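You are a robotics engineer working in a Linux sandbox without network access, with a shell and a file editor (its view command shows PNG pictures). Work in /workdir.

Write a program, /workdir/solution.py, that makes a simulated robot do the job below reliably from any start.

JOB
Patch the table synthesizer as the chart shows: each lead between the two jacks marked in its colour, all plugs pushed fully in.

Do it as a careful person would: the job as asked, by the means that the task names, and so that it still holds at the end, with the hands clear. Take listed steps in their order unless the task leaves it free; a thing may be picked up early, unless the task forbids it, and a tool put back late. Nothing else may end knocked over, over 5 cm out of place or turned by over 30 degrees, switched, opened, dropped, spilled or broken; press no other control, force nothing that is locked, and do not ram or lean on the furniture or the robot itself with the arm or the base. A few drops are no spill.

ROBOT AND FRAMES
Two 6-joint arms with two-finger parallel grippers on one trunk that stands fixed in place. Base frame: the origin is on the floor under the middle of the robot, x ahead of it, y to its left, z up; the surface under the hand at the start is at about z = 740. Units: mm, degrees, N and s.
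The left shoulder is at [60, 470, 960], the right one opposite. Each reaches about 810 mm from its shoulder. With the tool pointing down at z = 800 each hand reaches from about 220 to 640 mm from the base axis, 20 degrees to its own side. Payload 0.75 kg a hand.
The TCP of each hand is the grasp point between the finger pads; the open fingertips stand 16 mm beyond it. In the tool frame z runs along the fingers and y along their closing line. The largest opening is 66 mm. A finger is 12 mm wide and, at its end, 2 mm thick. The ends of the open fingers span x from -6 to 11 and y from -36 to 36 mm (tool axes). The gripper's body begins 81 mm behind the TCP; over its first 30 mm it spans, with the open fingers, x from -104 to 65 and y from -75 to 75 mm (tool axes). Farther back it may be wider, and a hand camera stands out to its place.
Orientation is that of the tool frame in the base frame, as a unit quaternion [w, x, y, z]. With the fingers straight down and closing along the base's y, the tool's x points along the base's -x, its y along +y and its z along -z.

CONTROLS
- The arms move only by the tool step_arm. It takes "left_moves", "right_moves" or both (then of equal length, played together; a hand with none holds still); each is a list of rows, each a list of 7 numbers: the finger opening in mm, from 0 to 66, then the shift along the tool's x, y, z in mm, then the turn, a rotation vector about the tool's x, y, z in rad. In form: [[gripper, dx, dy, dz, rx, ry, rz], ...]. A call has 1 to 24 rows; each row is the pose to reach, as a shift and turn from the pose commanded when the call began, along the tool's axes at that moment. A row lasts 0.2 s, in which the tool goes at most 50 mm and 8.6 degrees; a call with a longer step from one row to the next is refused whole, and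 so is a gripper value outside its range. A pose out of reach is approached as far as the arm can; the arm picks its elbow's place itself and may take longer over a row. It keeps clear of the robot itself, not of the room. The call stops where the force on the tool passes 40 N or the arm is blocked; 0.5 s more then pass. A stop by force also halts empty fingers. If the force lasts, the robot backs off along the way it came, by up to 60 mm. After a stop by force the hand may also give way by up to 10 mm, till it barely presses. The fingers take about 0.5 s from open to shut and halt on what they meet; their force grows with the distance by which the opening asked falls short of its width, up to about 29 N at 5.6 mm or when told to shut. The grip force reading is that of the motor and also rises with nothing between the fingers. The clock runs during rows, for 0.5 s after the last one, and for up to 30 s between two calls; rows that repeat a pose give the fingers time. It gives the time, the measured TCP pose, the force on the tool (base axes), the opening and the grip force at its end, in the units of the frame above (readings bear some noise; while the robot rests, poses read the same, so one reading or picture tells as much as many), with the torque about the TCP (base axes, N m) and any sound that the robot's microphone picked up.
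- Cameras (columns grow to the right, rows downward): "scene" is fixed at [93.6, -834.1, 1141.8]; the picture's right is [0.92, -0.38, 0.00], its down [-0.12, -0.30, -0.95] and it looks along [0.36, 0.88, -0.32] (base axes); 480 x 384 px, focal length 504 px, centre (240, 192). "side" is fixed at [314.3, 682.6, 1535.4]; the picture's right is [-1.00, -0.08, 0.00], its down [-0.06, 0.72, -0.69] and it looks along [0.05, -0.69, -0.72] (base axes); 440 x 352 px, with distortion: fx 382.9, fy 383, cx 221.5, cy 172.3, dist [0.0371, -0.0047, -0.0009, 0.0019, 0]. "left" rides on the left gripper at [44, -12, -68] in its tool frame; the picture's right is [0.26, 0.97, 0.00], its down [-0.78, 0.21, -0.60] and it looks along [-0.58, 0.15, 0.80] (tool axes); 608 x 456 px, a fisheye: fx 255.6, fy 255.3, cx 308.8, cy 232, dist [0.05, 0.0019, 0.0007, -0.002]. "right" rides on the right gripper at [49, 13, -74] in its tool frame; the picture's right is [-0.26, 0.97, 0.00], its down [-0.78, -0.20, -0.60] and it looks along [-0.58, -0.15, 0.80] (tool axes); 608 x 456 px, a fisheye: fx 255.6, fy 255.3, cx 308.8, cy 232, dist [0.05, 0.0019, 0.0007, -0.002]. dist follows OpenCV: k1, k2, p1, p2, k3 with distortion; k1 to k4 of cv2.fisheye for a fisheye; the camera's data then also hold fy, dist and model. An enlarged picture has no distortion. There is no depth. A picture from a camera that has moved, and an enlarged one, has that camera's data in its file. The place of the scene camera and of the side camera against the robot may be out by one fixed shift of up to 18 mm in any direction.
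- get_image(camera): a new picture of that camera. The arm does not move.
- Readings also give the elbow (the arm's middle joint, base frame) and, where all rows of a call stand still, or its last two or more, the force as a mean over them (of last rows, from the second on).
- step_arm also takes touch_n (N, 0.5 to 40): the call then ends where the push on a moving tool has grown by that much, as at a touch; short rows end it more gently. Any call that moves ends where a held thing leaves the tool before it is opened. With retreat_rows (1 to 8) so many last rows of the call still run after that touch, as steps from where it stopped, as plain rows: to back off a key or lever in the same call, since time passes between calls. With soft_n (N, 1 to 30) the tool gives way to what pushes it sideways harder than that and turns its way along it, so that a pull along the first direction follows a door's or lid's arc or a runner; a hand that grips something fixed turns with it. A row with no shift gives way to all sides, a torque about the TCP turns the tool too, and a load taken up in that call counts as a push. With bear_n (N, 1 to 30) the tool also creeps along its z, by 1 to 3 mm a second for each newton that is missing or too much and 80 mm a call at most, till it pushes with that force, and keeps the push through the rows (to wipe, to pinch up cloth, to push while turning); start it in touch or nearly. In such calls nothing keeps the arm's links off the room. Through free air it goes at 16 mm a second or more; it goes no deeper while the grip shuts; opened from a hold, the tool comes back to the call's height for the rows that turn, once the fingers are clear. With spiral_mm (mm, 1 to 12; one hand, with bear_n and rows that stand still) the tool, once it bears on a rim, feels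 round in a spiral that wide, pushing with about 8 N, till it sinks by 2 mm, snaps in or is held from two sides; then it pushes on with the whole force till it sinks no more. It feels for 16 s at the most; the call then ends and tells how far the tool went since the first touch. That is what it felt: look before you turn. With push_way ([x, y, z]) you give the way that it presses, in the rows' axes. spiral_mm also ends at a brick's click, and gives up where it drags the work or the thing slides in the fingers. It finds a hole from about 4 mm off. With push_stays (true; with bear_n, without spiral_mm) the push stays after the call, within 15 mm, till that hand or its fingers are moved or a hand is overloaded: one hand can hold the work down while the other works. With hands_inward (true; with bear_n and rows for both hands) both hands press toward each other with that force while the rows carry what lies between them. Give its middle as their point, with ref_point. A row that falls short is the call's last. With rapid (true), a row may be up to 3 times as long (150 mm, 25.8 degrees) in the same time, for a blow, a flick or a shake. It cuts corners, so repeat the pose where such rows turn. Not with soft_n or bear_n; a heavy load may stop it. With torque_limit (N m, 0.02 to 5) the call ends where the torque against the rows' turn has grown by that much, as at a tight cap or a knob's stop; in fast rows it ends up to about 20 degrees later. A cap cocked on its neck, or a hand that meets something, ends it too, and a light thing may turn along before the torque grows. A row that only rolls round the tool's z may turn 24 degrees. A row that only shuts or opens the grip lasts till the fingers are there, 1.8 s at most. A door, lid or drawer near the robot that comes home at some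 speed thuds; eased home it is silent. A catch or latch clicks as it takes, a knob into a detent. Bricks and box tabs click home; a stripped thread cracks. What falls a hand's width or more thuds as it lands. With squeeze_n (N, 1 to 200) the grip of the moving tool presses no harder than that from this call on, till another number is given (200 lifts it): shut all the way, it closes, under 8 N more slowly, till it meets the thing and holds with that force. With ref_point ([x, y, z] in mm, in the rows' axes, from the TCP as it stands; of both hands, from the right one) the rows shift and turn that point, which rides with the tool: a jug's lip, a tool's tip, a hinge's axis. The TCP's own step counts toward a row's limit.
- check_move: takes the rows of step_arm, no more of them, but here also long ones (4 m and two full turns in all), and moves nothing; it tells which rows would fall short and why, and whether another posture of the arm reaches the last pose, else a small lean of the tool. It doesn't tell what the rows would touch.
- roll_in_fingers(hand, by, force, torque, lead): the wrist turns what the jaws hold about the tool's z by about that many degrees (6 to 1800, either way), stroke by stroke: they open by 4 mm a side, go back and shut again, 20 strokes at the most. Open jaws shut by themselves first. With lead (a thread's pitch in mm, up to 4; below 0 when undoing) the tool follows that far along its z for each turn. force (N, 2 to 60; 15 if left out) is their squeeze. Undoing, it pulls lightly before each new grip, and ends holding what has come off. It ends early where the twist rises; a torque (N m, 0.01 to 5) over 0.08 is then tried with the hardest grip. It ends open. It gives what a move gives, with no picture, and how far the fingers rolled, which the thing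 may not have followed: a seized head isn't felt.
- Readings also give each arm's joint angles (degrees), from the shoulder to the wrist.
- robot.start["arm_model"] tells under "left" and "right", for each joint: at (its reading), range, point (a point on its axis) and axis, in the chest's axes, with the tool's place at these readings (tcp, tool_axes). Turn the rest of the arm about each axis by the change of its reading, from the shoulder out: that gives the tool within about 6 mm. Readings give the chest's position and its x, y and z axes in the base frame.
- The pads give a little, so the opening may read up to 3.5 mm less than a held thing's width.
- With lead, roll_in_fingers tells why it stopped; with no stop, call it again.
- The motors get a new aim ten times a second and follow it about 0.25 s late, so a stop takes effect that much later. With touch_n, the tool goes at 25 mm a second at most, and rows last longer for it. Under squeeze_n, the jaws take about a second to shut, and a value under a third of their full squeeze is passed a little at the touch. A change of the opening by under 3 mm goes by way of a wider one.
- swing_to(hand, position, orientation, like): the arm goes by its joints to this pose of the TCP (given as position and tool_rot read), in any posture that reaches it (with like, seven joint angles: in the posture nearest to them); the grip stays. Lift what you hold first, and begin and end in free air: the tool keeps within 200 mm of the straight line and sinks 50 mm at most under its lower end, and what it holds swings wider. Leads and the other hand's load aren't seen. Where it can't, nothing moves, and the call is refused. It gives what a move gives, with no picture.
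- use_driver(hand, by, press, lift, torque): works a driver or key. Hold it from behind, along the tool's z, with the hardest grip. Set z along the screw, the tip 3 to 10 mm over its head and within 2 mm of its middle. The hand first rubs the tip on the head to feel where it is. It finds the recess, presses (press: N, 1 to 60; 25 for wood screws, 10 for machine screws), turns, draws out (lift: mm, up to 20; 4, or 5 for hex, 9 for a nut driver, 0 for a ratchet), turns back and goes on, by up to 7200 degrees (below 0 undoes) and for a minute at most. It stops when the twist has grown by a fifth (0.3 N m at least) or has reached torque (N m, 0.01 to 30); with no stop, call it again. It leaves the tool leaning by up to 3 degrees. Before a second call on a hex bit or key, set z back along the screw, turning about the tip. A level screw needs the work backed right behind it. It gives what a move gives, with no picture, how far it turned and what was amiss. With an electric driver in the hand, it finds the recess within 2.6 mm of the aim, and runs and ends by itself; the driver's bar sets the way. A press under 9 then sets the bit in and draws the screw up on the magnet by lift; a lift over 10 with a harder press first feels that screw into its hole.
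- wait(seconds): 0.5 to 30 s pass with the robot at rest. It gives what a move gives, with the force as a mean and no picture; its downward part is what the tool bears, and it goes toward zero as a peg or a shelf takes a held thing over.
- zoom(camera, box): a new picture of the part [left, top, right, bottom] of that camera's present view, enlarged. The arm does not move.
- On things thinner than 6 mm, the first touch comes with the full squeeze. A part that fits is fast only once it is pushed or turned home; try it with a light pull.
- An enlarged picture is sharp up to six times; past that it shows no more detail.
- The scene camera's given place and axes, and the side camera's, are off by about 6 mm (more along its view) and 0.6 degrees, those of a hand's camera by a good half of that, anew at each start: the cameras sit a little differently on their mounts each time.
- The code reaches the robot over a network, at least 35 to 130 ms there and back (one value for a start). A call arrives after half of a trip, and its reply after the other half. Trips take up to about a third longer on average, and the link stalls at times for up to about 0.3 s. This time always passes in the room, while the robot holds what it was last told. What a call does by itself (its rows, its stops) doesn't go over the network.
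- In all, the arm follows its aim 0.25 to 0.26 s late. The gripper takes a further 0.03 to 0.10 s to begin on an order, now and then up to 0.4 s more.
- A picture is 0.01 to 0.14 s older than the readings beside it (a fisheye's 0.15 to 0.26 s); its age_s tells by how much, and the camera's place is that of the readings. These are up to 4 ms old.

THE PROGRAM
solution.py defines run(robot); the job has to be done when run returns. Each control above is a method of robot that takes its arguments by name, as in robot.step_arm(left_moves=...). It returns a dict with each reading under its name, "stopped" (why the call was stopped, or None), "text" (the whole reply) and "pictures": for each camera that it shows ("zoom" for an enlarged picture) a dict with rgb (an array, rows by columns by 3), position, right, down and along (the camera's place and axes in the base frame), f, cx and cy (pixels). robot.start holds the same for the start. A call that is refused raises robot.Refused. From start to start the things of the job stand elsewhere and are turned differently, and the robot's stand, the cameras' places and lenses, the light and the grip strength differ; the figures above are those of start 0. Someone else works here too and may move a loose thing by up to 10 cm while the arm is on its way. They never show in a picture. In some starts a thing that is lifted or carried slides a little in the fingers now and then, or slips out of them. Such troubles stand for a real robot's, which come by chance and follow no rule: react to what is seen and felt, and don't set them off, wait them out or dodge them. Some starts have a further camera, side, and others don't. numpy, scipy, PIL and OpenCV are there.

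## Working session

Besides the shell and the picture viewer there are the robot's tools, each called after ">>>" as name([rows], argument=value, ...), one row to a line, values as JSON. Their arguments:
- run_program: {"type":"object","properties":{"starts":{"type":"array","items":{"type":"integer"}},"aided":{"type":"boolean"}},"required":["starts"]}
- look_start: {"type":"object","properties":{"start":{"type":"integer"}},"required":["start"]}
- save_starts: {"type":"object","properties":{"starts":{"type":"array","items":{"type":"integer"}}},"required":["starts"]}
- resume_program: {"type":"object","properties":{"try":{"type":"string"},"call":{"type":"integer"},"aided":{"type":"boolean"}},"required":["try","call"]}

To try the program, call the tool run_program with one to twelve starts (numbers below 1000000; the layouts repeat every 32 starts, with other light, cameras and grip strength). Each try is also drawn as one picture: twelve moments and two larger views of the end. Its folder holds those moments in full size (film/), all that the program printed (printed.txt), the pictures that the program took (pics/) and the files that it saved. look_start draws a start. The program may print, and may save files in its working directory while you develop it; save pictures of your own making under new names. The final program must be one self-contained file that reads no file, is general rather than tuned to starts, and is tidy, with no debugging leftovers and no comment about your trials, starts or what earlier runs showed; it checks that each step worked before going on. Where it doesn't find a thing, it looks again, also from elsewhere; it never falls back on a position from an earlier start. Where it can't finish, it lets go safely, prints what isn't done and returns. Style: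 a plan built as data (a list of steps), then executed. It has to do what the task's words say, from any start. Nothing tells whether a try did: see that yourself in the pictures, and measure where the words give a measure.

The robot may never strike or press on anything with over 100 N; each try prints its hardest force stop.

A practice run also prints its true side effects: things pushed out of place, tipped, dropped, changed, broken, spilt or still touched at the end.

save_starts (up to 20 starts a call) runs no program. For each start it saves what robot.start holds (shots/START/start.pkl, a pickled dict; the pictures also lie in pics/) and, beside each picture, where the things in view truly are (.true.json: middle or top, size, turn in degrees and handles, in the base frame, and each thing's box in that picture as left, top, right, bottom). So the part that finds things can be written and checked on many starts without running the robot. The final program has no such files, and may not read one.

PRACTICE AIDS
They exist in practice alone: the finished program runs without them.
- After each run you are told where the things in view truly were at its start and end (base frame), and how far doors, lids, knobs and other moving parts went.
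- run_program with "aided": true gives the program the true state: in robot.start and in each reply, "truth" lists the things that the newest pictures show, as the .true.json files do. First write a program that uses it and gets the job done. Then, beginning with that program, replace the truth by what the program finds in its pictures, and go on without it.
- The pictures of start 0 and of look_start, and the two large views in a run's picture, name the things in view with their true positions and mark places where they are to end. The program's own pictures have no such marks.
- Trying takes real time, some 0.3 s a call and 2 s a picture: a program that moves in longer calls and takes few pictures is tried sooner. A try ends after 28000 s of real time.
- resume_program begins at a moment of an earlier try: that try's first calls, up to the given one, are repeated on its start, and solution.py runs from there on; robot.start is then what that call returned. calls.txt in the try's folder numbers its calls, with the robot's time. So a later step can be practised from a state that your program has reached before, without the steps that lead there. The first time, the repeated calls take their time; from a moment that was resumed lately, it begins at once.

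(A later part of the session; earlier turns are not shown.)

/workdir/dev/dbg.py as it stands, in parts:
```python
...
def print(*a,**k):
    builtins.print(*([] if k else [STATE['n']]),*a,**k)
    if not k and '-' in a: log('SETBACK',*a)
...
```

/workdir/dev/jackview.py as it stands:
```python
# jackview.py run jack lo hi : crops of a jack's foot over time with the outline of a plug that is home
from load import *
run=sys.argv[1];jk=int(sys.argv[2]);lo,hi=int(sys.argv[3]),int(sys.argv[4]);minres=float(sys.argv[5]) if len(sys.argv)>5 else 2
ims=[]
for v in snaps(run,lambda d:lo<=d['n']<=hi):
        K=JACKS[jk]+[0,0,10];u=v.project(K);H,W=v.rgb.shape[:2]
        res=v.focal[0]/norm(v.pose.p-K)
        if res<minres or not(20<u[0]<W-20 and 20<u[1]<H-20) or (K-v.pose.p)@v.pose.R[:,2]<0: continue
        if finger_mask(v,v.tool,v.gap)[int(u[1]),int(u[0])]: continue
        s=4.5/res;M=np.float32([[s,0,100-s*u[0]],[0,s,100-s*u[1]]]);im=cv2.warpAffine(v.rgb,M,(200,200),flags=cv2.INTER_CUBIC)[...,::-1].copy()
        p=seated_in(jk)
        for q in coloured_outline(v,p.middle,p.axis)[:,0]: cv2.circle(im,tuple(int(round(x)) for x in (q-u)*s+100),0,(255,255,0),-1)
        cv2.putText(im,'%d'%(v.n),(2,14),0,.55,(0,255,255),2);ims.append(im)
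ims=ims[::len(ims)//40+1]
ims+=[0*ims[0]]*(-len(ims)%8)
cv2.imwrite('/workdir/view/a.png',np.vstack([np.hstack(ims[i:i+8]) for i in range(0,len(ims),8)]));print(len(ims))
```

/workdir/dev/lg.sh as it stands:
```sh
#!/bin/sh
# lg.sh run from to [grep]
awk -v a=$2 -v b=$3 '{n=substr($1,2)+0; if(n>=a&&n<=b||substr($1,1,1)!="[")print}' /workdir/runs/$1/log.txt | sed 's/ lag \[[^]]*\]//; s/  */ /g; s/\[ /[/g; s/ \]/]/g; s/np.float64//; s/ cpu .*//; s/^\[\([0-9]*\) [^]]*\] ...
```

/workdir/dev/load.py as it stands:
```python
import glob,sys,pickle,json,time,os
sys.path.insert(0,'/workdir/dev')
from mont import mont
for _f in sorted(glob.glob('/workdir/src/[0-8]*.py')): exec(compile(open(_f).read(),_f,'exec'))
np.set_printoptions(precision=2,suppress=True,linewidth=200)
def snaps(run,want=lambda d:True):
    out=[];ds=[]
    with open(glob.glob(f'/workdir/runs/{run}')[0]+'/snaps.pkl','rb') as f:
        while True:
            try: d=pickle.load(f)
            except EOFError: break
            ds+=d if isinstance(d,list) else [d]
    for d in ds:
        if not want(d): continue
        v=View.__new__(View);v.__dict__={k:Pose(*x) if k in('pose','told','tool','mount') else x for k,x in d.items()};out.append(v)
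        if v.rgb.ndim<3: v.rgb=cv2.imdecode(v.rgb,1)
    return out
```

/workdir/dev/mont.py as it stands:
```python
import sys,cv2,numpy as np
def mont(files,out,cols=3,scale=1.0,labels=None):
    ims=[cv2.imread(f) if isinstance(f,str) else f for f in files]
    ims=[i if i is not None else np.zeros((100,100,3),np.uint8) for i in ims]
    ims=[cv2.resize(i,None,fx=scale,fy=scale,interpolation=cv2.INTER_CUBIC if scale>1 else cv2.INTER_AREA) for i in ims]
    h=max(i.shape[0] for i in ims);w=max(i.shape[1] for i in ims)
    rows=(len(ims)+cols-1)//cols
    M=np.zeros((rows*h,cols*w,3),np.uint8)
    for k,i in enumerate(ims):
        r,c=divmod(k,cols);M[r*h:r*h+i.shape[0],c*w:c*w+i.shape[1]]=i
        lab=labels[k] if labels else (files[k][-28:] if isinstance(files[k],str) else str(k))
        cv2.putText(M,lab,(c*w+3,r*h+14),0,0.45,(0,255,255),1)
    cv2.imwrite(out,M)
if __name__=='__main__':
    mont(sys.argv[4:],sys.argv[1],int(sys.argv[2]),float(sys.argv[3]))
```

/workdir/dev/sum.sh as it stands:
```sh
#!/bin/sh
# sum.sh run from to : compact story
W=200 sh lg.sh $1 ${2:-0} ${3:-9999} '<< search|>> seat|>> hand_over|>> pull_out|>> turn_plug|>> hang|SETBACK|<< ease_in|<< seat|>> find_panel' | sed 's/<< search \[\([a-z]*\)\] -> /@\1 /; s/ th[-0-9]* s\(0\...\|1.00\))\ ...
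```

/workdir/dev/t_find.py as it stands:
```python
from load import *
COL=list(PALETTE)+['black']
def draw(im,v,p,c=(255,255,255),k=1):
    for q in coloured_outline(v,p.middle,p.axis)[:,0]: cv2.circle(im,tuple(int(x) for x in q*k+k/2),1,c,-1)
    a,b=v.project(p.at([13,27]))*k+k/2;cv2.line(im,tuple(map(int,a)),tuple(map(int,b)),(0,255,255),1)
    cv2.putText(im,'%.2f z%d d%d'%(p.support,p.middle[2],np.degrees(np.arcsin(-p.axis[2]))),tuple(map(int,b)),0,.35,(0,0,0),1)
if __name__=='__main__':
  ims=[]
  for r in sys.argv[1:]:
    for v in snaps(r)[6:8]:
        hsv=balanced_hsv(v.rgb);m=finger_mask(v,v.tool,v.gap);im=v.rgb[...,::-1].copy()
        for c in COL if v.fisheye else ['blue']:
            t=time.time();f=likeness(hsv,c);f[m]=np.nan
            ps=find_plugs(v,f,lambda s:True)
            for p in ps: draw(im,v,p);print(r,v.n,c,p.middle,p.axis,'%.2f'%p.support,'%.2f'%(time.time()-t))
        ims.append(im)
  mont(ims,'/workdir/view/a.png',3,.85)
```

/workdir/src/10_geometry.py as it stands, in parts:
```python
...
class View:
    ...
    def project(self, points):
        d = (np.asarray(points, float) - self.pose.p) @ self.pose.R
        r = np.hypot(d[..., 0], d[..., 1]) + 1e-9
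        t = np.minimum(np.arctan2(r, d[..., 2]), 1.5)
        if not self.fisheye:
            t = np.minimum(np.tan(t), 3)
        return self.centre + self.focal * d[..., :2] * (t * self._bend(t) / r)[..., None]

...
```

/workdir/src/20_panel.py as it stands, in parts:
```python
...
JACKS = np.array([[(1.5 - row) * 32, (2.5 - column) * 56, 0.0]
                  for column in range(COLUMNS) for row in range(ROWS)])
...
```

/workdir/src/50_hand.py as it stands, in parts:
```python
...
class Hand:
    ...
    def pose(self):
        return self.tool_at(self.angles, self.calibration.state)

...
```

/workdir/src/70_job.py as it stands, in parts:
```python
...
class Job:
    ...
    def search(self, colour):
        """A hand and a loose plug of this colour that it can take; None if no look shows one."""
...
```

```bash
cd /workdir/dev; python3 - <<'E'
from load import *
for v in snaps('036_start437',lambda d:190<=d['n']<=312): print(v.n,v.by,v.tag,v.fisheye,v.pose.p.round())
E
W=200 sh lg.sh 036_start437 190 285 | grep -v "grasp\|close_up\|bearings" | cut -c1-150
```

```text
194 held_plug yellow False [-13. 273. 118.]
197 check_bearings yellow True [-53. -39.  83.]
199 enter yellow True [-37. -39.  60.]
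200 held_plug yellow False [-37. -39.  60.]
212 look pink True [ 98. 213. 265.]
213 close_up pink False [ 98. 212. 265.]
215 close_up pink False [195. 196.  62.]
223 check_bearings pink True [ 99. 266. 169.]
229 held_plug pink False [100. 272. 120.]
236 held_plug pink False [-105.  257.  187.]
238 check_bearings pink True [-88.  94. 100.]
240 enter pink True [-72.  90.  76.]
241 held_plug pink False [-72.  90.  76.]
252 look pink True [ 21. 300. 204.]
253 close_up pink False [ 21. 300. 204.]
255 close_up pink False [-42. 196. 120.]
261 check_bearings pink True [-29. 265. 170.]
267 held_plug pink False [-27. 272. 119.]
270 check_bearings pink True [-153.  139.   98.]
272 enter pink True [-136.  138.   73.]
273 held_plug pink False [-136.  138.   73.]
285 look green True [  50. -246.  226.]
286 close_up green False [  50. -246.  226.]
288 close_up green False [ -67. -264.   69.]
295 check_bearings green True [ -61. -262.  169.]
301 held_plug green False [ -62. -269.  117.]
308 held_plug green False [-111. -257.  172.]
310 check_bearings green True [-88.  20.  98.]
312 enter green True [-72.  23.  72.]
190 l move [1. 191.1 16.] err [1. -0.9 1.1] [0.1 -0. -0.1] F [1.6, -0.5, 2.8] gap 11.5 6.4 strain 0.0 {'squeeze_n': 4, 'rest': 1}
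191 l move [4.4 190.6 -16.2] err [4.3 6. 2.8] [0.2 -0.2 0.3] F [-3.0, 9.4, 8.5] gap 11.1 3.6 strain 0.0 {'pace': 6, 'push': array([0., 0., 0.])}
192 l move [-0.2 195. -17.1] err [-0.2 -1. -0.1] [-0.1 -0. -0.2] F [4.9, -1.3, -1.8] gap 10.4 21.9 strain 0.0 {'squeeze_n': 200, 'pace': 6}
193 l move [-1.1 200.8 50.7] err [-1. 0.8 -2.3] [-0.3 0.3 -0.2] F [-0.2, -0.5, -2.6] gap 10.4 21.9 strain 0.0 
193 << turn_plug [l, 1] -> None
194 << held_plug [l, Plug([5.7 0. 7.9] [0.64 0. 0.77] th40 s0.00)] -> Plug([11.1 -0.2 5.1] [0.75 -0.02 0.66] th49 s0.65)
194 >> seat [l, Plug([11.1 -0.2 5.1] [0.75 -0.02 0.66] th49 s0.65), 12, yellow]
196 l move [42.2 -24.8 58.4] err [2.3 3. -2.8] [0.7 -0.3 0.4] F [0.5, -1.1, 2.2] gap 10.0 21.7 strain 0.0 {'rest': 1, 'pace': 32}
198 l move [58.6 -25.9 35.5] err [0.7 1.9 -1.7] [0.4 0.1 0.2] F [-3.2, 6.0, 1.9] gap 10.0 21.8 strain 0.0 {'pace': 15, 'rest': 1}
200 << held_plug [l, Plug([11.1 -0.2 5.1] [0.75 -0.02 0.66] th49 s0.65)] -> Plug([11.3 -0.2 5.2] [0.75 -0.01 0.66] th49 s0.56)
201 l move [59.4 -27.6 31.9] err [1.5 0.1 -0.6] [0.3 -0.1 0.1] F [1.0, -0.9, 1.7] gap 10.0 22.3 strain 0.0 {'pace': 3}
202 l move [58.2 -27.6 29.7] err [0.3 0.2 1.2] [0.2 0.1 -0.] F [0.3, -2.3, 0.1] gap 10.0 22.4 strain 0.0 {'pace': 3, 'push': array([-0., -0., -2.])}
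203 l move [57.6 -27.7 28.1] err [-0.2 0.2 -0.4] [-0.2 0.1 0.1] F [0.5, -1.1, 0.9] gap 10.0 22.0 strain 0.0 {'pace': 3, 'push': array([-0.35, -0.51, -
204 l move [57.7 -27.7 26.2] err [-0.2 0.1 -0.9] [0.1 -0.1 -0.] F [-3.2, 5.3, 4.3] gap 10.0 21.7 strain 0.0 {'pace': 3, 'push': array([0.4 , -0.08, -3
204 << ease_in [l, Plug([11.3 -0.2 5.2] [0.75 -0.01 0.66] th49 s0.56), 0, [48. -28. 0.]] -> True
205 TEXT heard: snap
205 l move [58.4 -27.9 15.9] err [0.4 -0.1 0.3] [0.6 -0.5 -0.3] F [-1.8, 2.6, 11.4] gap 10.0 22.2 strain 0.0 {'pace': 3, 'push': array([0, 0, -10])}
206 l move [57.2 -27.6 15.4] err [-0.7 0.3 -0.1] [0.3 -0.1 -0.6] F [6.2, -9.0, 9.1] gap 10.0 22.1 strain 0.0 {'pace': 3, 'push': array([0, 0, -16])}
207 l move [57.1 -27.7 15.4] err [-0.1 -0.1 0.] [-0. 0.1 -0.] F [-0.1, 3.4, -0.2] gap 10.0 21.6 strain 0.0 {'push': array([-0., -0., -4.])}
208 l move [57.4 -27.5 15.9] err [0. 0. 0.] [0. 0. 0.] F [-0.3, 1.5, 0.5] gap 20.7 0.1 strain 0.0 {'opening': 21}
209 l move [-10.8 -28.8 105.] err [-0.2 -0.8 0.1] [0.2 -0.1 -0.1] F [-0.6, 1.3, -3.0] gap 21.1 0.1 strain 0.0 {'pace': 25}
209 << seat [l, Plug([11.1 -0.2 5.1] [0.75 -0.02 0.66] th49 s0.65), 12, yellow] -> None
209 << plug_in [yellow] -> None
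210 >> plug_in [pink]
210 >> search [pink]
211 l move [154.7 191.8 186.] err [0.1 -1. -2.1] [-0.5 0.4 0.] F [-8.1, 4.9, -3.1] gap 65.5 0.0 strain 0.0 {'rest': 1, 'opening': 66}
213 << search [pink] -> [l, Plug([238.2 240.2 -49.2] [-0.56 -0.83 0.03] th-87 s0.88)]
213 >> pick [l, Plug([238.2 240.2 -49.2] [-0.56 -0.83 0.03] th-87 s0.88), pink]
214 l move [231.9 239.6 -19.] err [0.1 -0.4 -2.2] [-0.3 0.5 0.2] F [2.1, -0.8, 1.1] gap 31.4 0.1 strain 0.0 {'rest': 1, 'opening': 32}
215 << sight [l, Plug([238.2 240.2 -49.2] [-0.56 -0.83 0.03] th-87 s0.88), pink] -> Plug([237.9 240.3 -47.] [-0.56 -0.83 0.01] th-89 s0.92)
216 l move [231.4 239.7 -31.6] err [-2. -1.7 -2.7] [-0.3 0.4 -0.2] F [-1.4, 0.2, 1.3] gap 20.7 0.1 strain 0.0 {'opening': 21, 'pace': 12}
217 l move [238.2 239.9 -45.1] err [-0.2 -1.4 1.] [-0.3 0.3 -0.1] F [-8.3, 2.6, 1.8] gap 20.7 0.3 strain 0.0 {'pace': 8, 'push': array([0., 0., 0.])}
218 l move [239.6 240.1 -45.2] err [1.1 -1.2 0.9] [-0.4 -0.2 -0.2] F [5.3, -3.2, -2.0] gap 20.4 0.0 strain 0.0 {'pace': 8, 'push': array([0.21, 1.5 , 
219 l move [238.9 241.4 -45.7] err [0. 0. 0.] [0. 0. 0.] F [10.7, -4.6, -0.4] gap 10.7 21.5 strain 0.0 {'opening': 0, 'squeeze_n': 200}
220 l move [236.7 238.5 -11.2] err [0.5 -2.8 -0.1] [-0.3 -0.1 -0.3] F [8.2, -3.3, -2.0] gap 10.7 22.2 strain 0.0 {'pace': 20}
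220 << pick [l, Plug([238.2 240.2 -49.2] [-0.56 -0.83 0.03] th-87 s0.88), pink] -> Plug([4.4 0. 11.7] [0.99 0. -0.17] th100 s0.00)
220 >> turn_plug [l, None]
220 << ledge [l, None] -> [[112. 180. 3.], -90]
222 l move [110.8 193.7 101.9] err [-1.3 0.6 -1.1] [0.1 -0.3 -0.2] F [0.8, -1.2, 0.4] gap 10.7 22.3 strain 0.0 {'rest': 1, 'pace': 32}
224 l move [111.4 192.8 37.2] err [-0.6 -0.2 -0.8] [-0.1 -0. -0.1] F [2.4, -1.2, 1.9] gap 10.7 22.0 strain 0.0 {'pace': 32}
225 l move [112.3 192.7 14.3] err [0.4 0.7 -0.7] [0. 0.1 0.2] F [1.2, 0.5, 1.3] gap 11.5 5.5 strain 0.0 {'squeeze_n': 4, 'rest': 1}
226 l move [113.1 187.5 -19.2] err [1.1 3. -0.2] [0.2 -0.1 -0.] F [-4.0, 3.5, 0.9] gap 11.5 4.6 strain 0.0 {'pace': 6, 'push': array([0., 0., 0.])}
227 l move [111.8 195.7 -17.1] err [-0.2 -0.4 -0.1] [0.2 -0. 0.] F [6.0, -2.9, -1.9] gap 10.7 22.0 strain 0.0 {'squeeze_n': 200, 'pace': 6}
228 l move [112. 200.1 52.5] err [-0.1 0.1 -0.5] [0. -0.3 -0.2] F [-1.3, -0.1, -2.6] gap 10.7 22.1 strain 0.0 
228 << turn_plug [l, None] -> None
229 << held_plug [l, Plug([5.7 0. 7.9] [0.64 0. 0.77] th40 s0.00)] -> Plug([5.8 -0.2 8.7] [0.61 0.01 0.8] th37 s0.60)
229 >> hang_out [l, [-25. 240.]]
230 l move [111.7 201.7 120.8] err [-0.2 1.6 0.8] [0.5 0.4 0.2] F [4.4, -1.9, -1.9] gap 10.7 21.7 strain 0.6 {'pace': 16}
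231 l move [110.6 283.9 149.5] err [-1.4 -1. -0.5] [-0.2 0.2 -0.1] F [3.9, -2.1, -0.3] gap 10.7 21.6 strain 0.4 {'pace': 16}
232 l move [110.2 286.5 306.9] err [-1.8 1.5 -3.1] [-0.1 0. 0.2] F [-1.2, 0.4, -3.5] gap 10.7 21.9 strain 0.0 {'pace': 16}
233 l move [-25.8 285.4 313.1] err [-0.9 0.5 3.1] [0. -0.3 -0.1] F [2.4, -1.5, 1.0] gap 10.7 22.3 strain 0.0 {'pace': 16}
234 l move [-25.6 240.4 221.9] err [-0.7 0.4 1.9] [-0. -0.3 0.5] F [0.8, 0.0, 1.2] gap 10.7 22.0 strain 0.0 {'pace': 16}
235 l move [-25.1 240.3 130.] err [-0.2 0.3 -0.] [0.2 -0.3 -0.2] F [0.0, -0.1, 0.7] gap 10.7 21.6 strain 0.0 {'pace': 16}
235 << hang_out [l, [-25. 240.]] -> None
236 << held_plug [l, Plug([5.8 -0.2 8.7] [0.61 0.01 0.8] th37 s0.60)] -> Plug([5.8 -0.1 9.3] [0.64 -0. 0.77] th40 s0.52)
236 >> seat [l, Plug([5.8 -0.1 9.3] [0.64 -0. 0.77] th40 s0.52), 5, pink]
237 l move [3.8 87.9 61.5] err [2.2 0.8 2.] [-0.1 -0.6 0.] F [0.1, -1.8, 1.8] gap 10.7 21.9 strain 0.0 {'rest': 1, 'pace': 32}
239 l move [19.5 83.7 36.7] err [0.3 0.2 1.2] [0.4 -0.3 -0.] F [-2.8, 2.5, 1.3] gap 10.7 22.1 strain 0.0 {'pace': 15, 'rest': 1}
241 << held_plug [l, Plug([5.8 -0.1 9.3] [0.64 -0. 0.77] th40 s0.52)] -> Plug([5.9 -0.1 9.1] [0.64 -0. 0.77] th40 s0.57)
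242 l move [19.5 83.7 30.] err [0.2 0.2 -0.3] [0.3 0.1 0.2] F [-1.0, 0.5, 2.3] gap 10.7 22.3 strain 0.0 {'pace': 3}
243 l move [19.4 83.6 25.2] err [-0. 0.1 -1.2] [0.3 -0. -0.1] F [-1.2, 0.8, 3.7] gap 10.7 21.5 strain 0.0 {'pace': 3, 'push': array([-0., -0., -2.])}
244 l move [19.3 83.7 23.9] err [-0.1 0.3 -0.3] [-0. -0.1 -0.] F [-2.9, 0.4, 5.4] gap 10.7 22.0 strain 0.0 {'pace': 3, 'push': array([0.05, -0.46, -2.
244 << ease_in [l, Plug([5.9 -0.1 9.1] [0.64 -0. 0.77] th40 s0.57), -12, [16. 84. 0.]] -> True
245 TEXT heard: snap
245 l move [19.3 83.5 13.9] err [-0.1 0.1 0.6] [0.3 -0.1 -0.4] F [-5.8, 3.6, 14.7] gap 10.7 22.2 strain 0.0 {'pace': 3, 'push': array([0, 0, -10])}
246 l move [19.5 83.5 13.8] err [0.1 0.1 0.5] [0.1 -0.1 -0.3] F [-6.0, 3.2, 18.8] gap 10.7 22.1 strain 0.0 {'pace': 3, 'push': array([0, 0, -16])}
247 l move [19.2 83.3 13.8] err [-0.3 -0.2 -0.] [0.3 -0. -0.] F [-4.5, 2.9, 5.5] gap 10.7 21.8 strain 0.0 {'push': array([-0., -0., -4.])}
248 l move [19.7 83.2 14.6] err [0. 0. 0.] [0. 0. 0.] F [0.8, -1.5, 0.8] gap 20.7 0.0 strain 0.0 {'opening': 21}
249 l move [-36. 95.8 114.] err [0.8 0.8 0.3] [-0.1 -0.3 -0.1] F [0.0, 0.1, -1.9] gap 20.7 0.0 strain 0.0 {'pace': 25}
249 << seat [l, Plug([5.8 -0.1 9.3] [0.64 -0. 0.77] th40 s0.52), 5, pink] -> None
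249 << plug_in [pink] -> None
250 >> plug_in [pink]
250 >> search [pink]
251 l move [32.3 227.8 136.6] err [0.3 -1.2 0.1] [-0.4 0.2 -0.3] F [1.0, -0.2, 1.7] gap 65.9 0.1 strain 0.0 {'rest': 1, 'opening': 66}
253 << search [pink] -> [l, Plug([-18.3 139.9 6.1] [-0.19 0.98 -0.01] th-93 s0.91)]
253 >> pick [l, Plug([-18.3 139.9 6.1] [-0.19 0.98 -0.01] th-93 s0.91), pink]
254 l move [-18.6 143.3 39.2] err [0.8 0.4 0.7] [-0.1 0.3 0.2] F [1.4, -0.5, 1.5] gap 31.8 0.0 strain 0.0 {'rest': 1, 'opening': 32}
255 << sight [l, Plug([-18.3 139.9 6.1] [-0.19 0.98 -0.01] th-93 s0.91), pink] -> Plug([-18.3 140.6 7.] [-0.19 0.98 0.] th-89 s0.94)
256 l move [-18.1 141.6 25.4] err [0.7 -0.2 -0.2] [0.3 -0. -0.3] F [0.9, 0.0, 1.4] gap 21.1 0.0 strain 0.0 {'opening': 21, 'pace': 12}
257 l move [-18. 138.5 8.7] err [0.1 -0.8 0.9] [-0.1 0.2 -0.1] F [2.1, -1.5, 2.9] gap 21.1 0.1 strain 0.0 {'pace': 8, 'push': array([0., 0., 0.])}
258 l move [-18.3 138.3 7.8] err [0. 0. 0.] [0. 0. 0.] F [2.2, -0.5, 6.3] gap 10.7 21.6 strain 0.0 {'opening': 0, 'squeeze_n': 200}
259 l move [-19.9 139.2 41.7] err [-1.1 -0.4 -1.] [-0.1 -0.3 -0.4] F [-0.3, -0.2, -3.7] gap 10.7 22.4 strain 0.0 {'pace': 20}
259 << pick [l, Plug([-18.3 139.9 6.1] [-0.19 0.98 -0.01] th-93 s0.91), pink] -> Plug([4.3 0. 11.6] [0.99 0. -0.14] th98 s0.00)
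259 >> turn_plug [l, 5]
259 << ledge [l, 5] -> [[-16. 180. 3.], -90]
260 l move [-16.5 192.8 102.8] err [-0.5 -0.2 -0.2] [-0.4 0.2 0.3] F [0.8, -1.4, 1.8] gap 10.7 21.8 strain 0.0 {'rest': 1, 'pace': 32}
262 l move [-16.1 191.1 38.8] err [-0.1 -1.8 0.8] [-0.3 -0. -0.1] F [0.7, -0.1, 1.5] gap 10.7 22.0 strain 0.0 {'pace': 32}
263 l move [-15.5 191.3 15.1] err [0.5 -0.7 0.1] [-0.1 0.2 0.1] F [1.2, -1.0, 1.7] gap 11.5 5.5 strain 0.0 {'squeeze_n': 4, 'rest': 1}
264 l move [-15.5 187.3 -19.6] err [0.5 2.7 -0.6] [0.2 0.1 0.1] F [-3.7, 8.1, 4.2] gap 11.5 4.9 strain 0.0 {'pace': 6, 'push': array([0., 0., 0.])}
265 l move [-16.3 194.6 -17.1] err [-0.3 -1.4 -0.1] [0.2 0. 0.1] F [3.5, -1.6, -2.6] gap 10.7 21.8 strain 0.0 {'squeeze_n': 200, 'pace': 6}
266 l move [-14.9 200.1 52.2] err [1. 0.1 -0.8] [-0.3 -0.2 0.1] F [-0.7, -0.7, -2.5] gap 10.7 22.2 strain 0.0 
266 << turn_plug [l, 5] -> None
267 << held_plug [l, Plug([5.7 0. 7.9] [0.64 0. 0.77] th40 s0.00)] -> Plug([6.4 -0.1 8.5] [0.65 -0. 0.76] th41 s0.66)
267 >> seat [l, Plug([6.4 -0.1 8.5] [0.65 -0. 0.76] th41 s0.66), 3, pink]
269 l move [-61.8 142.2 60.] err [-0.1 0.6 0.7] [0.3 -0.1 0.] F [-0.6, -0.9, 1.6] gap 10.7 22.2 strain 0.0 {'rest': 1, 'pace': 32}
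271 l move [-43.9 141.4 35.] err [-0.1 1.6 -0.3] [0.5 -0.3 0.1] F [-2.3, 2.0, 1.7] gap 10.7 21.5 strain 0.0 {'pace': 15, 'rest': 1}
273 << held_plug [l, Plug([6.4 -0.1 8.5] [0.65 -0. 0.76] th41 s0.66)] -> Plug([6.5 -0.1 8.5] [0.66 0. 0.75] th41 s0.61)
274 l move [-43.1 140.7 30.6] err [0.7 1. 0.1] [0.1 -0.1 0.] F [0.0, -2.0, 1.3] gap 10.7 22.0 strain 0.0 {'pace': 3}
275 l move [-44. 139.9 25.6] err [-0.2 0.2 -0.8] [0.2 0.1 -0.2] F [-0.2, -1.0, 1.9] gap 10.7 22.1 strain 0.0 {'pace': 3, 'push': array([-0., -0., -2.]
276 l move [-43.9 139.8 24.3] err [-0.1 0.1 -0.3] [0.2 -0.1 -0.2] F [-1.9, 0.6, 4.5] gap 10.7 22.0 strain 0.0 {'pace': 3, 'push': array([0.42, -0.46, 
276 << ease_in [l, Plug([6.5 -0.1 8.5] [0.66 0. 0.75] th41 s0.61), -6, [-48. 140. 0.]] -> True
277 TEXT heard: snap
277 l move [-44. 140.4 13.6] err [-0.2 0.7 0.1] [0.3 -0. -0.4] F [-3.3, -1.5, 14.1] gap 10.7 22.4 strain 0.0 {'pace': 3, 'push': array([0, 0, -10])}
278 l move [-43.7 140.3 13.5] err [0.1 0.6 0.] [0.2 -0.1 -0.3] F [-1.4, 2.8, 17.7] gap 10.7 21.9 strain 0.0 {'pace': 3, 'push': array([0, 0, -16])}
279 l move [-43.9 140. 13.4] err [-0.2 -0.2 -0.1] [-0.1 0.1 0.1] F [-3.4, -0.8, 3.7] gap 10.7 22.0 strain 0.0 {'push': array([-0., -0., -4.])}
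280 l move [-43.9 140. 13.4] err [0. 0. 0.] [0. 0. 0.] F [0.0, 0.0, 0.0] gap 20.7 0.1 strain 0.0 {'opening': 21}
281 l move [-103. 147. 110.4] err [-0.3 0.5 -0.7] [-0.2 -0.3 -0.3] F [0.9, 0.0, -3.3] gap 20.7 0.1 strain 0.0 {'pace': 25}
281 << seat [l, Plug([6.4 -0.1 8.5] [0.65 -0. 0.76] th41 s0.66), 3, pink] -> None
281 << plug_in [pink] -> None
282 >> plug_in [green]
282 >> search [green]
283 l move [-84.9 425.1 179.6] err [-1.7 -0.8 -2.5] [-1.1 0.5 0.2] F [-4.3, -0.7, -2.0] gap 20.7 0.1 strain 0.0 {'rest': 1}
284 r move [37.3 -288. 138.7] err [0.5 -0.8 -2.3] [0.1 0.1 0.3] F [0.6, -0.1, 1.3] gap 65.9 0.1 strain 0.0 {'rest': 1, 'opening': 66}
```

```bash
cd /workdir/dev; python3 show.py 036_start437 197 199 212 223 238 240 252 270 285; grep -n "^JACKS\|^KNOBS\|^PIN\|^BODY\|^RADIUS\|^FRONT\|^FLANK" -A1 ../src/*.py
```

```text
../src/20_panel.py:6:JACKS = np.array([[(1.5 - row) * 32, (2.5 - column) * 56, 0.0]
../src/20_panel.py-7-                  for column in range(COLUMNS) for row in range(ROWS)])
../src/20_panel.py:8:KNOBS = JACKS[::ROWS] + [39, 0, 0]
../src/20_panel.py-9-LABELS = 117.0  # the x of the dark labels behind the knobs
--
../src/30_plug.py:9:BODY, RADIUS, PIN, TAIL = 13.0, 6.0, 27.0, 23.0  # from the body's middle to its ends, side, tip and tail
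../src/30_plug.py-10-SURE = 0.55  # the support from which a fit counts as a plug
```

View /workdir/view/a.png

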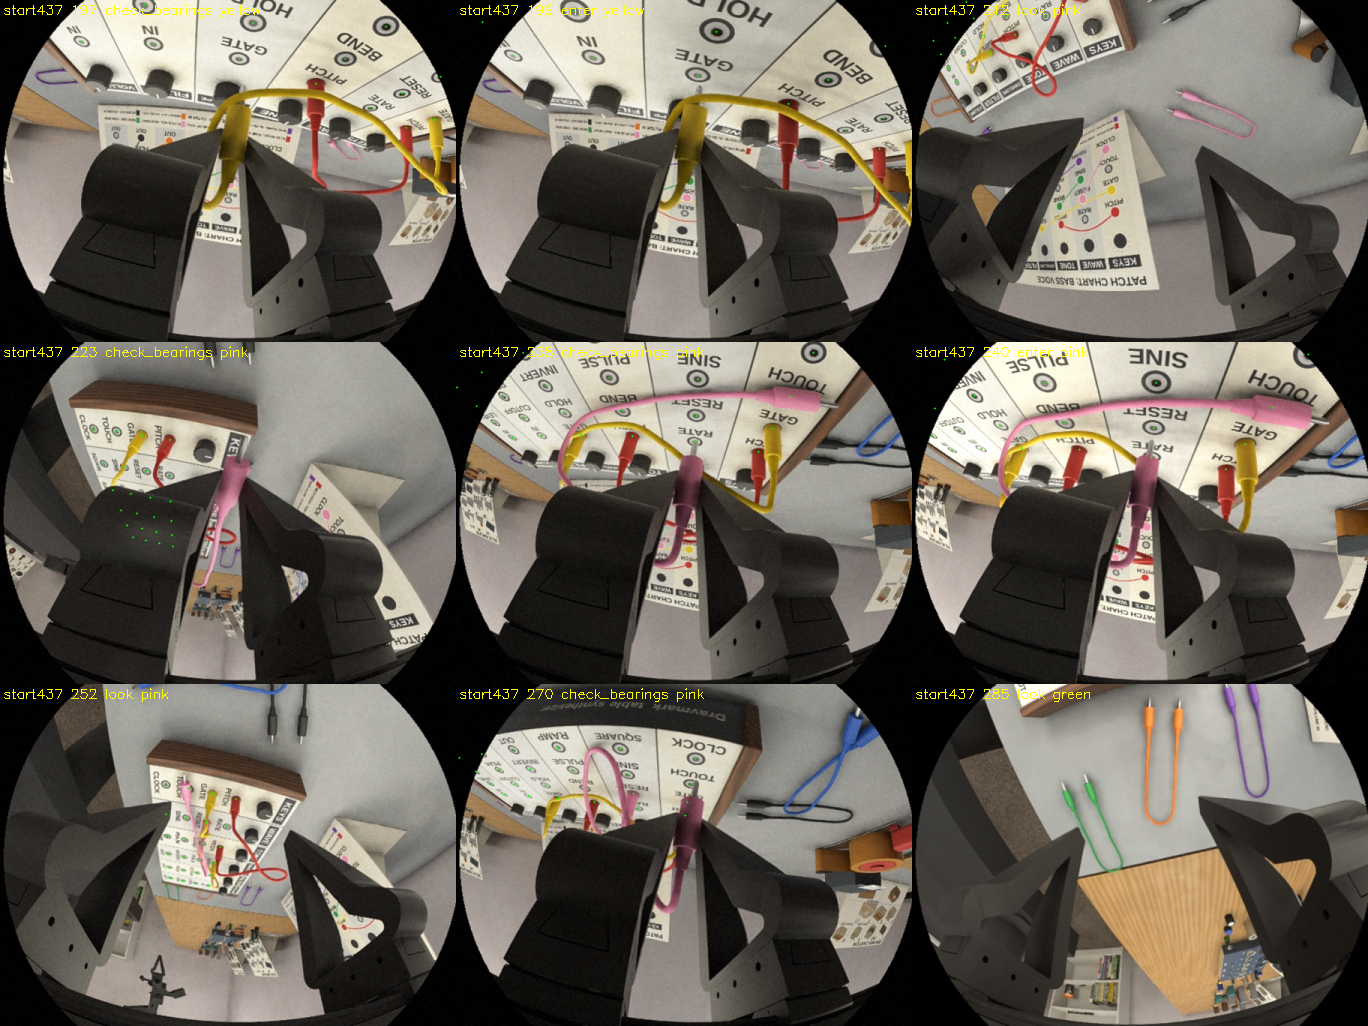

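```bash
cd /workdir/dev; ls ../runs | cut -c1-3 | uniq -c | tail -12; for r in $(ls ../runs | grep "^0\(2[6-9]\|3[0-6]\)"); do sh sum.sh $r 2>/dev/null | grep -o "seat[0-9]*[lr] th[0-9]* \(F \)*T \([FT] \)*T .\{0,50\}" | sed "s/^/$r /"; done
```

```text
      8 022
     12 026
      8 027
     12 028
      8 029
     12 030
      4 031
      1 032
      1 033
     12 034
      1 035
     12 036
026_start236 seat17r th40 T T T OK
026_start8 seat20r th39 T T T OK
027_start236 seat20r th44 T T OK
027_start263 seat7r th40 F T T OK
028_start308 seat16r th45 T T F T 552 SETBACK patch blue - the plug would not snap h
028_start311 seat16l th43 T T OK
029_start335 seat20r th44 T T OK
029_start343 seat5l th38 T F T T OK 
030_start348 seat16l th40 T T T OK
030_start361 seat20r th38 T T OK
030_start362 seat9l th41 T T OK
030_start362 seat20r th40 T T OK
031_start347 seat21r th42 T T T 770 SETBACK patch orange - the plug would not snap
031_start347 seat21r th41 T T T 879 SETBACK patch orange - the plug would not snap
031_start347 seat21r th37 T T T 987 SETBACK patch orange - the plug would not snap
033_start347 seat21r th42 T T T OK 
034_start382 seat1l th38 T T OK
034_start390 seat0l th46 F T F T T 197 SETBACK patch red - the fingers stand 8.6 mm a
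035_start347 seat21r th42 T T T OK 
036_start434 seat9r th42 T T OK
036_start434 seat11l th40 T T OK
036_start434 seat11l th41 T T T OK 
036_start437 seat9r th42 T T T T T 443 SETBACK patch green - the plug would not snap 
036_start437 seat9r th42 T T OK
036_start437 seat6r th40 T T OK
036_start437 seat7r th42 T T OK
```

```bash
cd /workdir/dev; for r in $(ls ../runs | grep "^0\(3[0-6]\)"); do echo -n "$r: "; sh sum.sh $r 2>/dev/null | grep -o "seat[0-9]*[lr]" | sed 's/seat//' | tr '\n' ' '; echo; done
```

```text
030_start344: 8r 0r 1l 12l 5l 3l 9r 6r 11l 16l 17r 7r 20r 19r 21r 15r 
030_start347: 8r 0r 1l 12r 5l 5l 5l 5l 3l 9r 6r 11l 16r 17r 7r 20r 19r 21r 15r 
030_start348: 8r 0r 1l 12l 5l 3l 9r 6r 11l 16l 17r 7r 20r 19r 21r 15r 
030_start350: 8r 0l 1l 12l 5l 3l 9r 6r 11l 16r 17r 7r 20r 19r 21r 15r 
030_start355: 8r 0l 1l 12r 5l 3l 9r 6r 11l 16r 17r 7r 20r 19r 21r 15r 
030_start357: 8r 0r 1l 12l 5l 3l 9r 6r 11l 16l 17r 7r 20r 20r 19r 21r 15r 
030_start358: 8r 0l 1l 12l 5l 3l 9r 6r 11l 16r 17r 7r 20r 19r 21r 15r 
030_start361: 0l 8l 1l 12l 5l 3l 9r 6l 11l 16l 17r 7l 20r 19r 21r 15r 3l 
030_start362: 5l 3l 6l 9l 0l 8l 8l 1l 12l 11l 16l 17r 7l 20r 21r 15r 20r 20r 
030_start363: 8r 0l 1l 12l 5l 3l 9r 6r 11l 16r 17r 7r 20r 19r 21r 15r 
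030_start369: 0l 8l 1l 12l 5l 3l 6l 9l 11l 16l 17r 7l 20r 20r 19r 21r 15r 
030_start375: 8r 0l 1l 12l 5l 3l 9r 6r 11l 16r 17r 7r 20r 19r 21r 15r 
031_start347: 8r 0r 1l 12r 5l 3r 9r 6r 11l 16r 17r 7r 20r 19r 21r 21r 21r 
031_start361: 0l 8l 1l 12l 5l 3l 9r 6l 11l 16l 17r 7r 20r 19r 21r 15r 
031_start362: 5l 3l 6l 9l 0l 8l 1l 12l 11l 16l 17r 7l 20r 20r 19r 21r 15r 
031_start369: 0l 8l 1l 12l 5l 3l 6l 9l 11l 16l 17r 7l 20r 19r 21r 21r 15r 
032_start347: 
033_start347: 21r 
034_start379: 8r 0r 1l 12r 5l 3l 9r 6r 11l 16r 17r 7r 20r 19r 21r 15r 
034_start382: 8r 0l 1l 12l 5l 3l 9r 6r 11l 16r 17r 7r 20r 19r 21r 15r 
034_start384: 8r 0l 1l 12l 5l 3l 9r 6r 11l 16l 17r 7r 20r 19r 21r 15r 
034_start386: 8r 0l 1l 12l 5l 3l 9r 6r 11l 16l 17r 7r 20r 19r 21r 15r 
034_start389: 8r 0r 1l 12l 5l 3l 9r 6r 11l 16l 17r 7r 20r 19r 21r 15r 
034_start390: 8r 0l 0l 1l 12l 5l 3l 9r 6r 11l 16r 17r 7r 20r 19r 21r 15r 
034_start393: 0l 8l 1l 12l 5l 3l 9r 6l 11l 16l 17r 7r 20r 19r 21r 15r 
034_start394: 5l 3l 6l 9l 0l 8l 1l 12l 11l 16l 17r 7l 20r 19r 21r 15r 
034_start395: 8r 0l 1l 12l 5l 3l 9r 6r 11l 16r 17r 7r 20r 19r 21r 15r 
034_start397: 8r 0l 1l 12l 5l 3l 9r 6r 11l 16l 17r 7r 20r 19r 21r 15r 
034_start401: 0l 8l 1l 12l 5l 3l 6l 9l 11l 16l 17r 7l 20r 19r 21r 15r 
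034_start404: 8r 0r 1l 12r 5l 3l 9r 6r 11l 16r 17r 7r 20r 19r 21r 15r 
035_start347: 21r 
036_start417: 0l 8l 1l 12l 5l 3l 6l 9l 11l 16l 17r 7l 20r 19r 21r 15r 
036_start419: 8r 0l 1l 12r 5l 3l 9r 6r 11l 16r 17r 7r 20r 19r 21r 15r 
036_start420: 8r 0l 1l 12l 5l 3l 9r 6r 11l 16r 17r 7r 20r 19r 21r 15r 
036_start423: 8r 0l 1l 12l 5l 3l 9r 6l 11l 16l 17r 7r 20r 19r 21r 15r 
036_start424: 8r 0l 1l 12l 5l 3l 9r 6r 11l 16l 17r 7r 20r 19r 21r 15r 
036_start428: 8r 0r 1l 12l 5l 3l 9r 6r 11l 16r 17r 7r 20r 19r 21r 15r 
036_start430: 8r 0l 1l 12l 5l 3l 9r 6r 11l 16l 17r 7r 20r 19r 21r 15r 
036_start431: 8r 0l 1l 12l 5l 3l 9r 6r 11l 16l 17r 7r 20r 19r 21r 15r 
036_start432: 0l 8l 1l 12l 5l 3l 6l 9l 11l 16l 17r 7l 20r 19r 21r 15r 
036_start434: 8r 0l 1l 12l 5l 3l 9r 6r 11l 16r 17r 7r 20r 19r 21r 15r 11l 
036_start435: 8r 0l 1l 12l 5l 3l 9r 6r 11l 16l 17r 7r 20r 19r 21r 15r 
036_start437: 8r 0l 1l 12l 5l 3l 9r 9r 6r 11l 16l 17r 7r 20r 19r 21r 15r 6l 
```

```bash
cd /workdir/dev; sh sum.sh 036_start434; python3 jackview.py 036_start434 11 380 880 1.5; W=170 sh lg.sh 036_start434 0 900 "heights_of"
```

```text
0 FINDPANEL 19 FINDPANEL
47 @red [r, [-57 -240 -48] [0.29 0.95 -0.11] 0.90 turn hang 70 seat8r th41 T OK
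87 @red [r, [54 -198 -19] [-0.19 -0.62 -0.76] 0.84 turn 102 RELAY T 115 pull5l 125 seat0l th41 T OK
142 @yellow [l, [23 274 -49] [-0.17 -0.99 0.02] 0.81 turn hang 164 seat1l th39 T OK
181 @yellow [l, [-0.7 241 -47] [-0.86 0.48 -0.14] 0.93 turn 197 seat12l th37 T OK
216 @pink [l, [178 225 -48] [-0.26 -0.96 -0.12] 0.88 turn hang 239 seat5l th40 T OK
257 @pink [l, [-0.3 201 -17] [0.12 0.66 -0.75] 0.89 turn 272 seat3l th40 T OK
290 @green [r, [-159 -269 -48] [0.51 0.86 0.06] 0.82 turn hang 313 seat9r th42 T T OK
354 @green [r, [29 -191 -33] [-0.2 -0.57 -0.8] 0.88 turn 372 seat6r th37 T OK
390 @blue [l, [-73 286 -48] [0.18 -0.98 0.08] 0.86 turn hang 413 seat11l th40 T T OK
461 @blue [l, [-27 213 -34] [-0.3 0.6 -0.74] 0.84 470 RELAY T 483 pull13r 493 seat16r th41 T OK
509 @purple [r, [66 -269 -49] [0.09 1. 0.04] 0.94 turn hang 531 seat17r th39 T OK
548 @purple [r, [57 -218 -37] [-0.39 -0.66 -0.64] 0.90 turn 564 seat7r th43 T OK
584 @black [l, [97 286 -42] [0.05 -0.88 -0.46] 0.73 turn 601 RELAY hang F T 630 pull15r hang 648 seat20r th39 T OK
665 @black [r, [54 -218 -37] [-0.7 -0.34 -0.63] 0.74 turn 682 seat19r th39 T OK
700 @orange [r, [16 -251 -48] [0.26 0.96 -0.07] 0.88 turn hang 723 seat21r th39 T OK
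746 @orange [r, [-7.4 -280 -48] [-0.74 -0.66 -0.11] 0.93 turn 761 seat15r th38 T OK 796 pull11l 806 seat11l th41 T T T OK 
40
783 << heights_of_plugs [r, [12, 16, 17, 20, 19, 21, 15]] -> [0.25 0. 0. -1.5 -1. 0. -0.25]
796 << heights_of_plugs [l, [8, 0, 1, 5, 3, 9, 6, 11, 7]] -> [0. 0. 0. 0.25 0.25 -0.25 -0.25 2.25 0.25]
```

View /workdir/view/a.png

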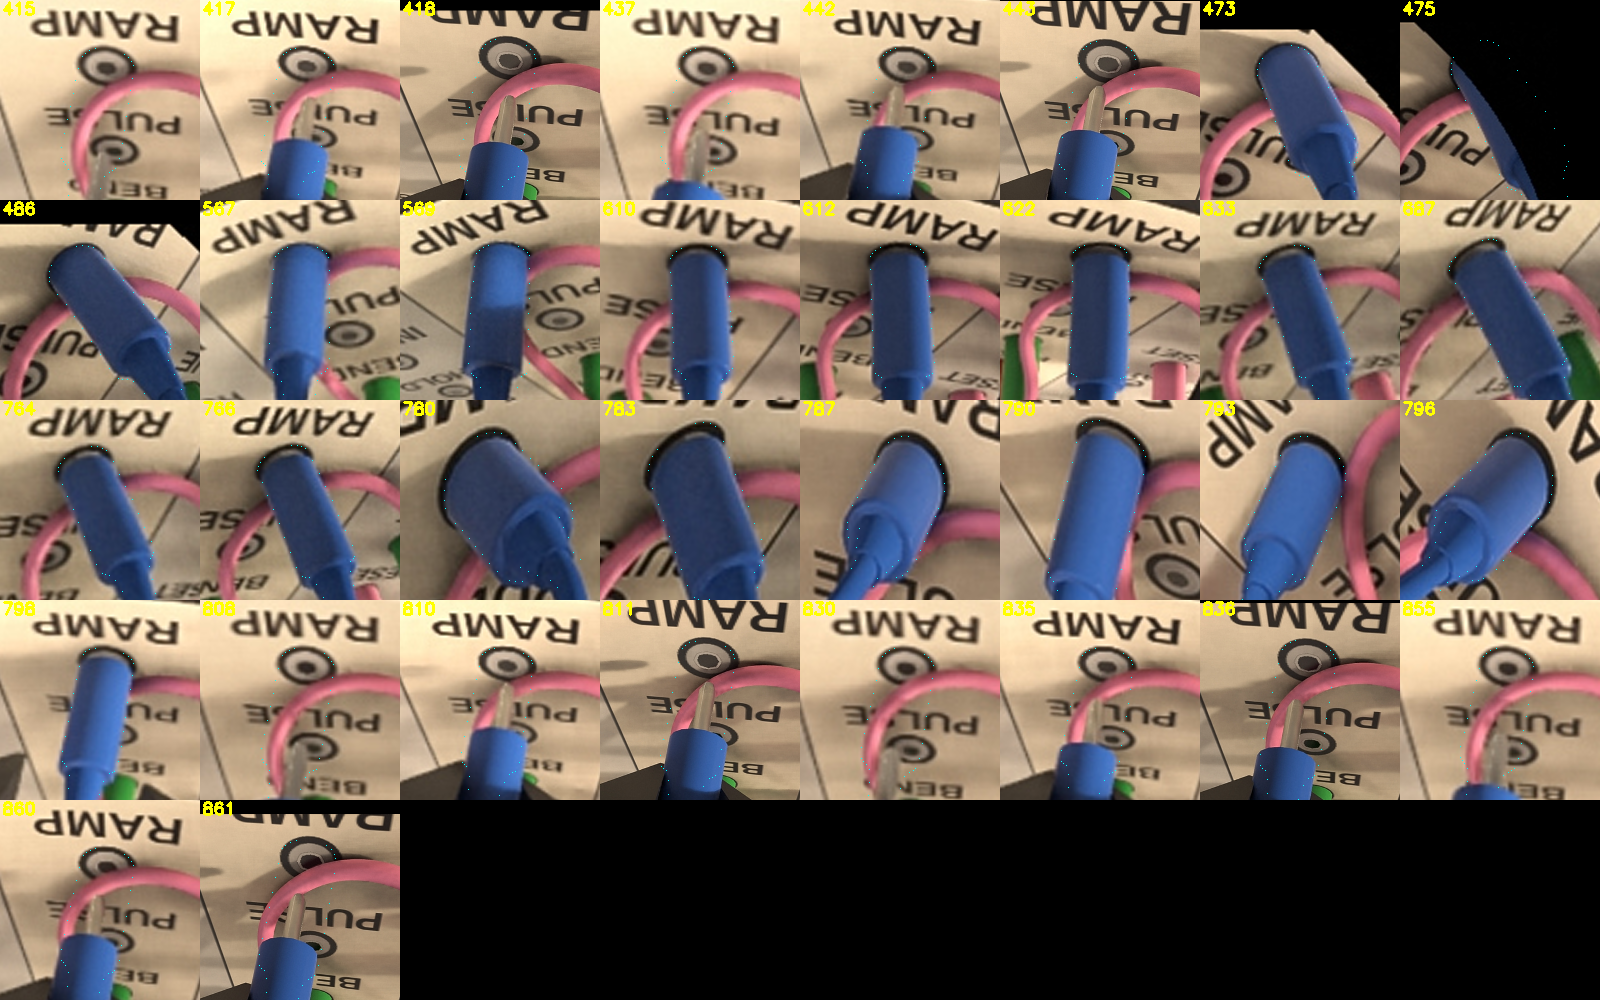

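```bash
cd /workdir/dev; cat > pinch.py <<'E'
from load import *
import subprocess,re
cases=[('026_start236',17),('026_start8',20),('027_start236',20),('027_start263',7),('028_start308',16),('028_start311',16),('029_start335',20),('029_start343',5),('030_start348',16),('030_start361',20),('030_start362',9),('030_start362',20),('031_start347',21),('034_start382',1),('036_start434',9),('036_start437',6),('036_start437',7)]
ims=[];labs=[]
for run,j in cases:
    t=subprocess.run(['sh','sum.sh',run],capture_output=True,text=True).stdout
    m=re.search(r'(\d+) seat%d[lr] th\d+ (F )*T ([FT] )*T'%j,t)
    n=int(m.group(1))
    try:
        vs=[v for v in snaps(run,lambda d:n<d['n']<=n+8) if v.by=='enter']
    except Exception as e: print(run,e);continue
    v=vs[0];im=np.ascontiguousarray(v.rgb[...,::-1]);u=v.project(JACKS[j]).astype(int);cv2.circle(im,tuple(map(int,u)),2,(0,255,0),-1)
    ims.append(im[:300,130:480]);labs.append('%s j%d %d'%(run[4:],j,v.n))
mont(ims,'/workdir/view/a.png',5,.9,labs)
E
python3 pinch.py
```

```text
(no output)
```

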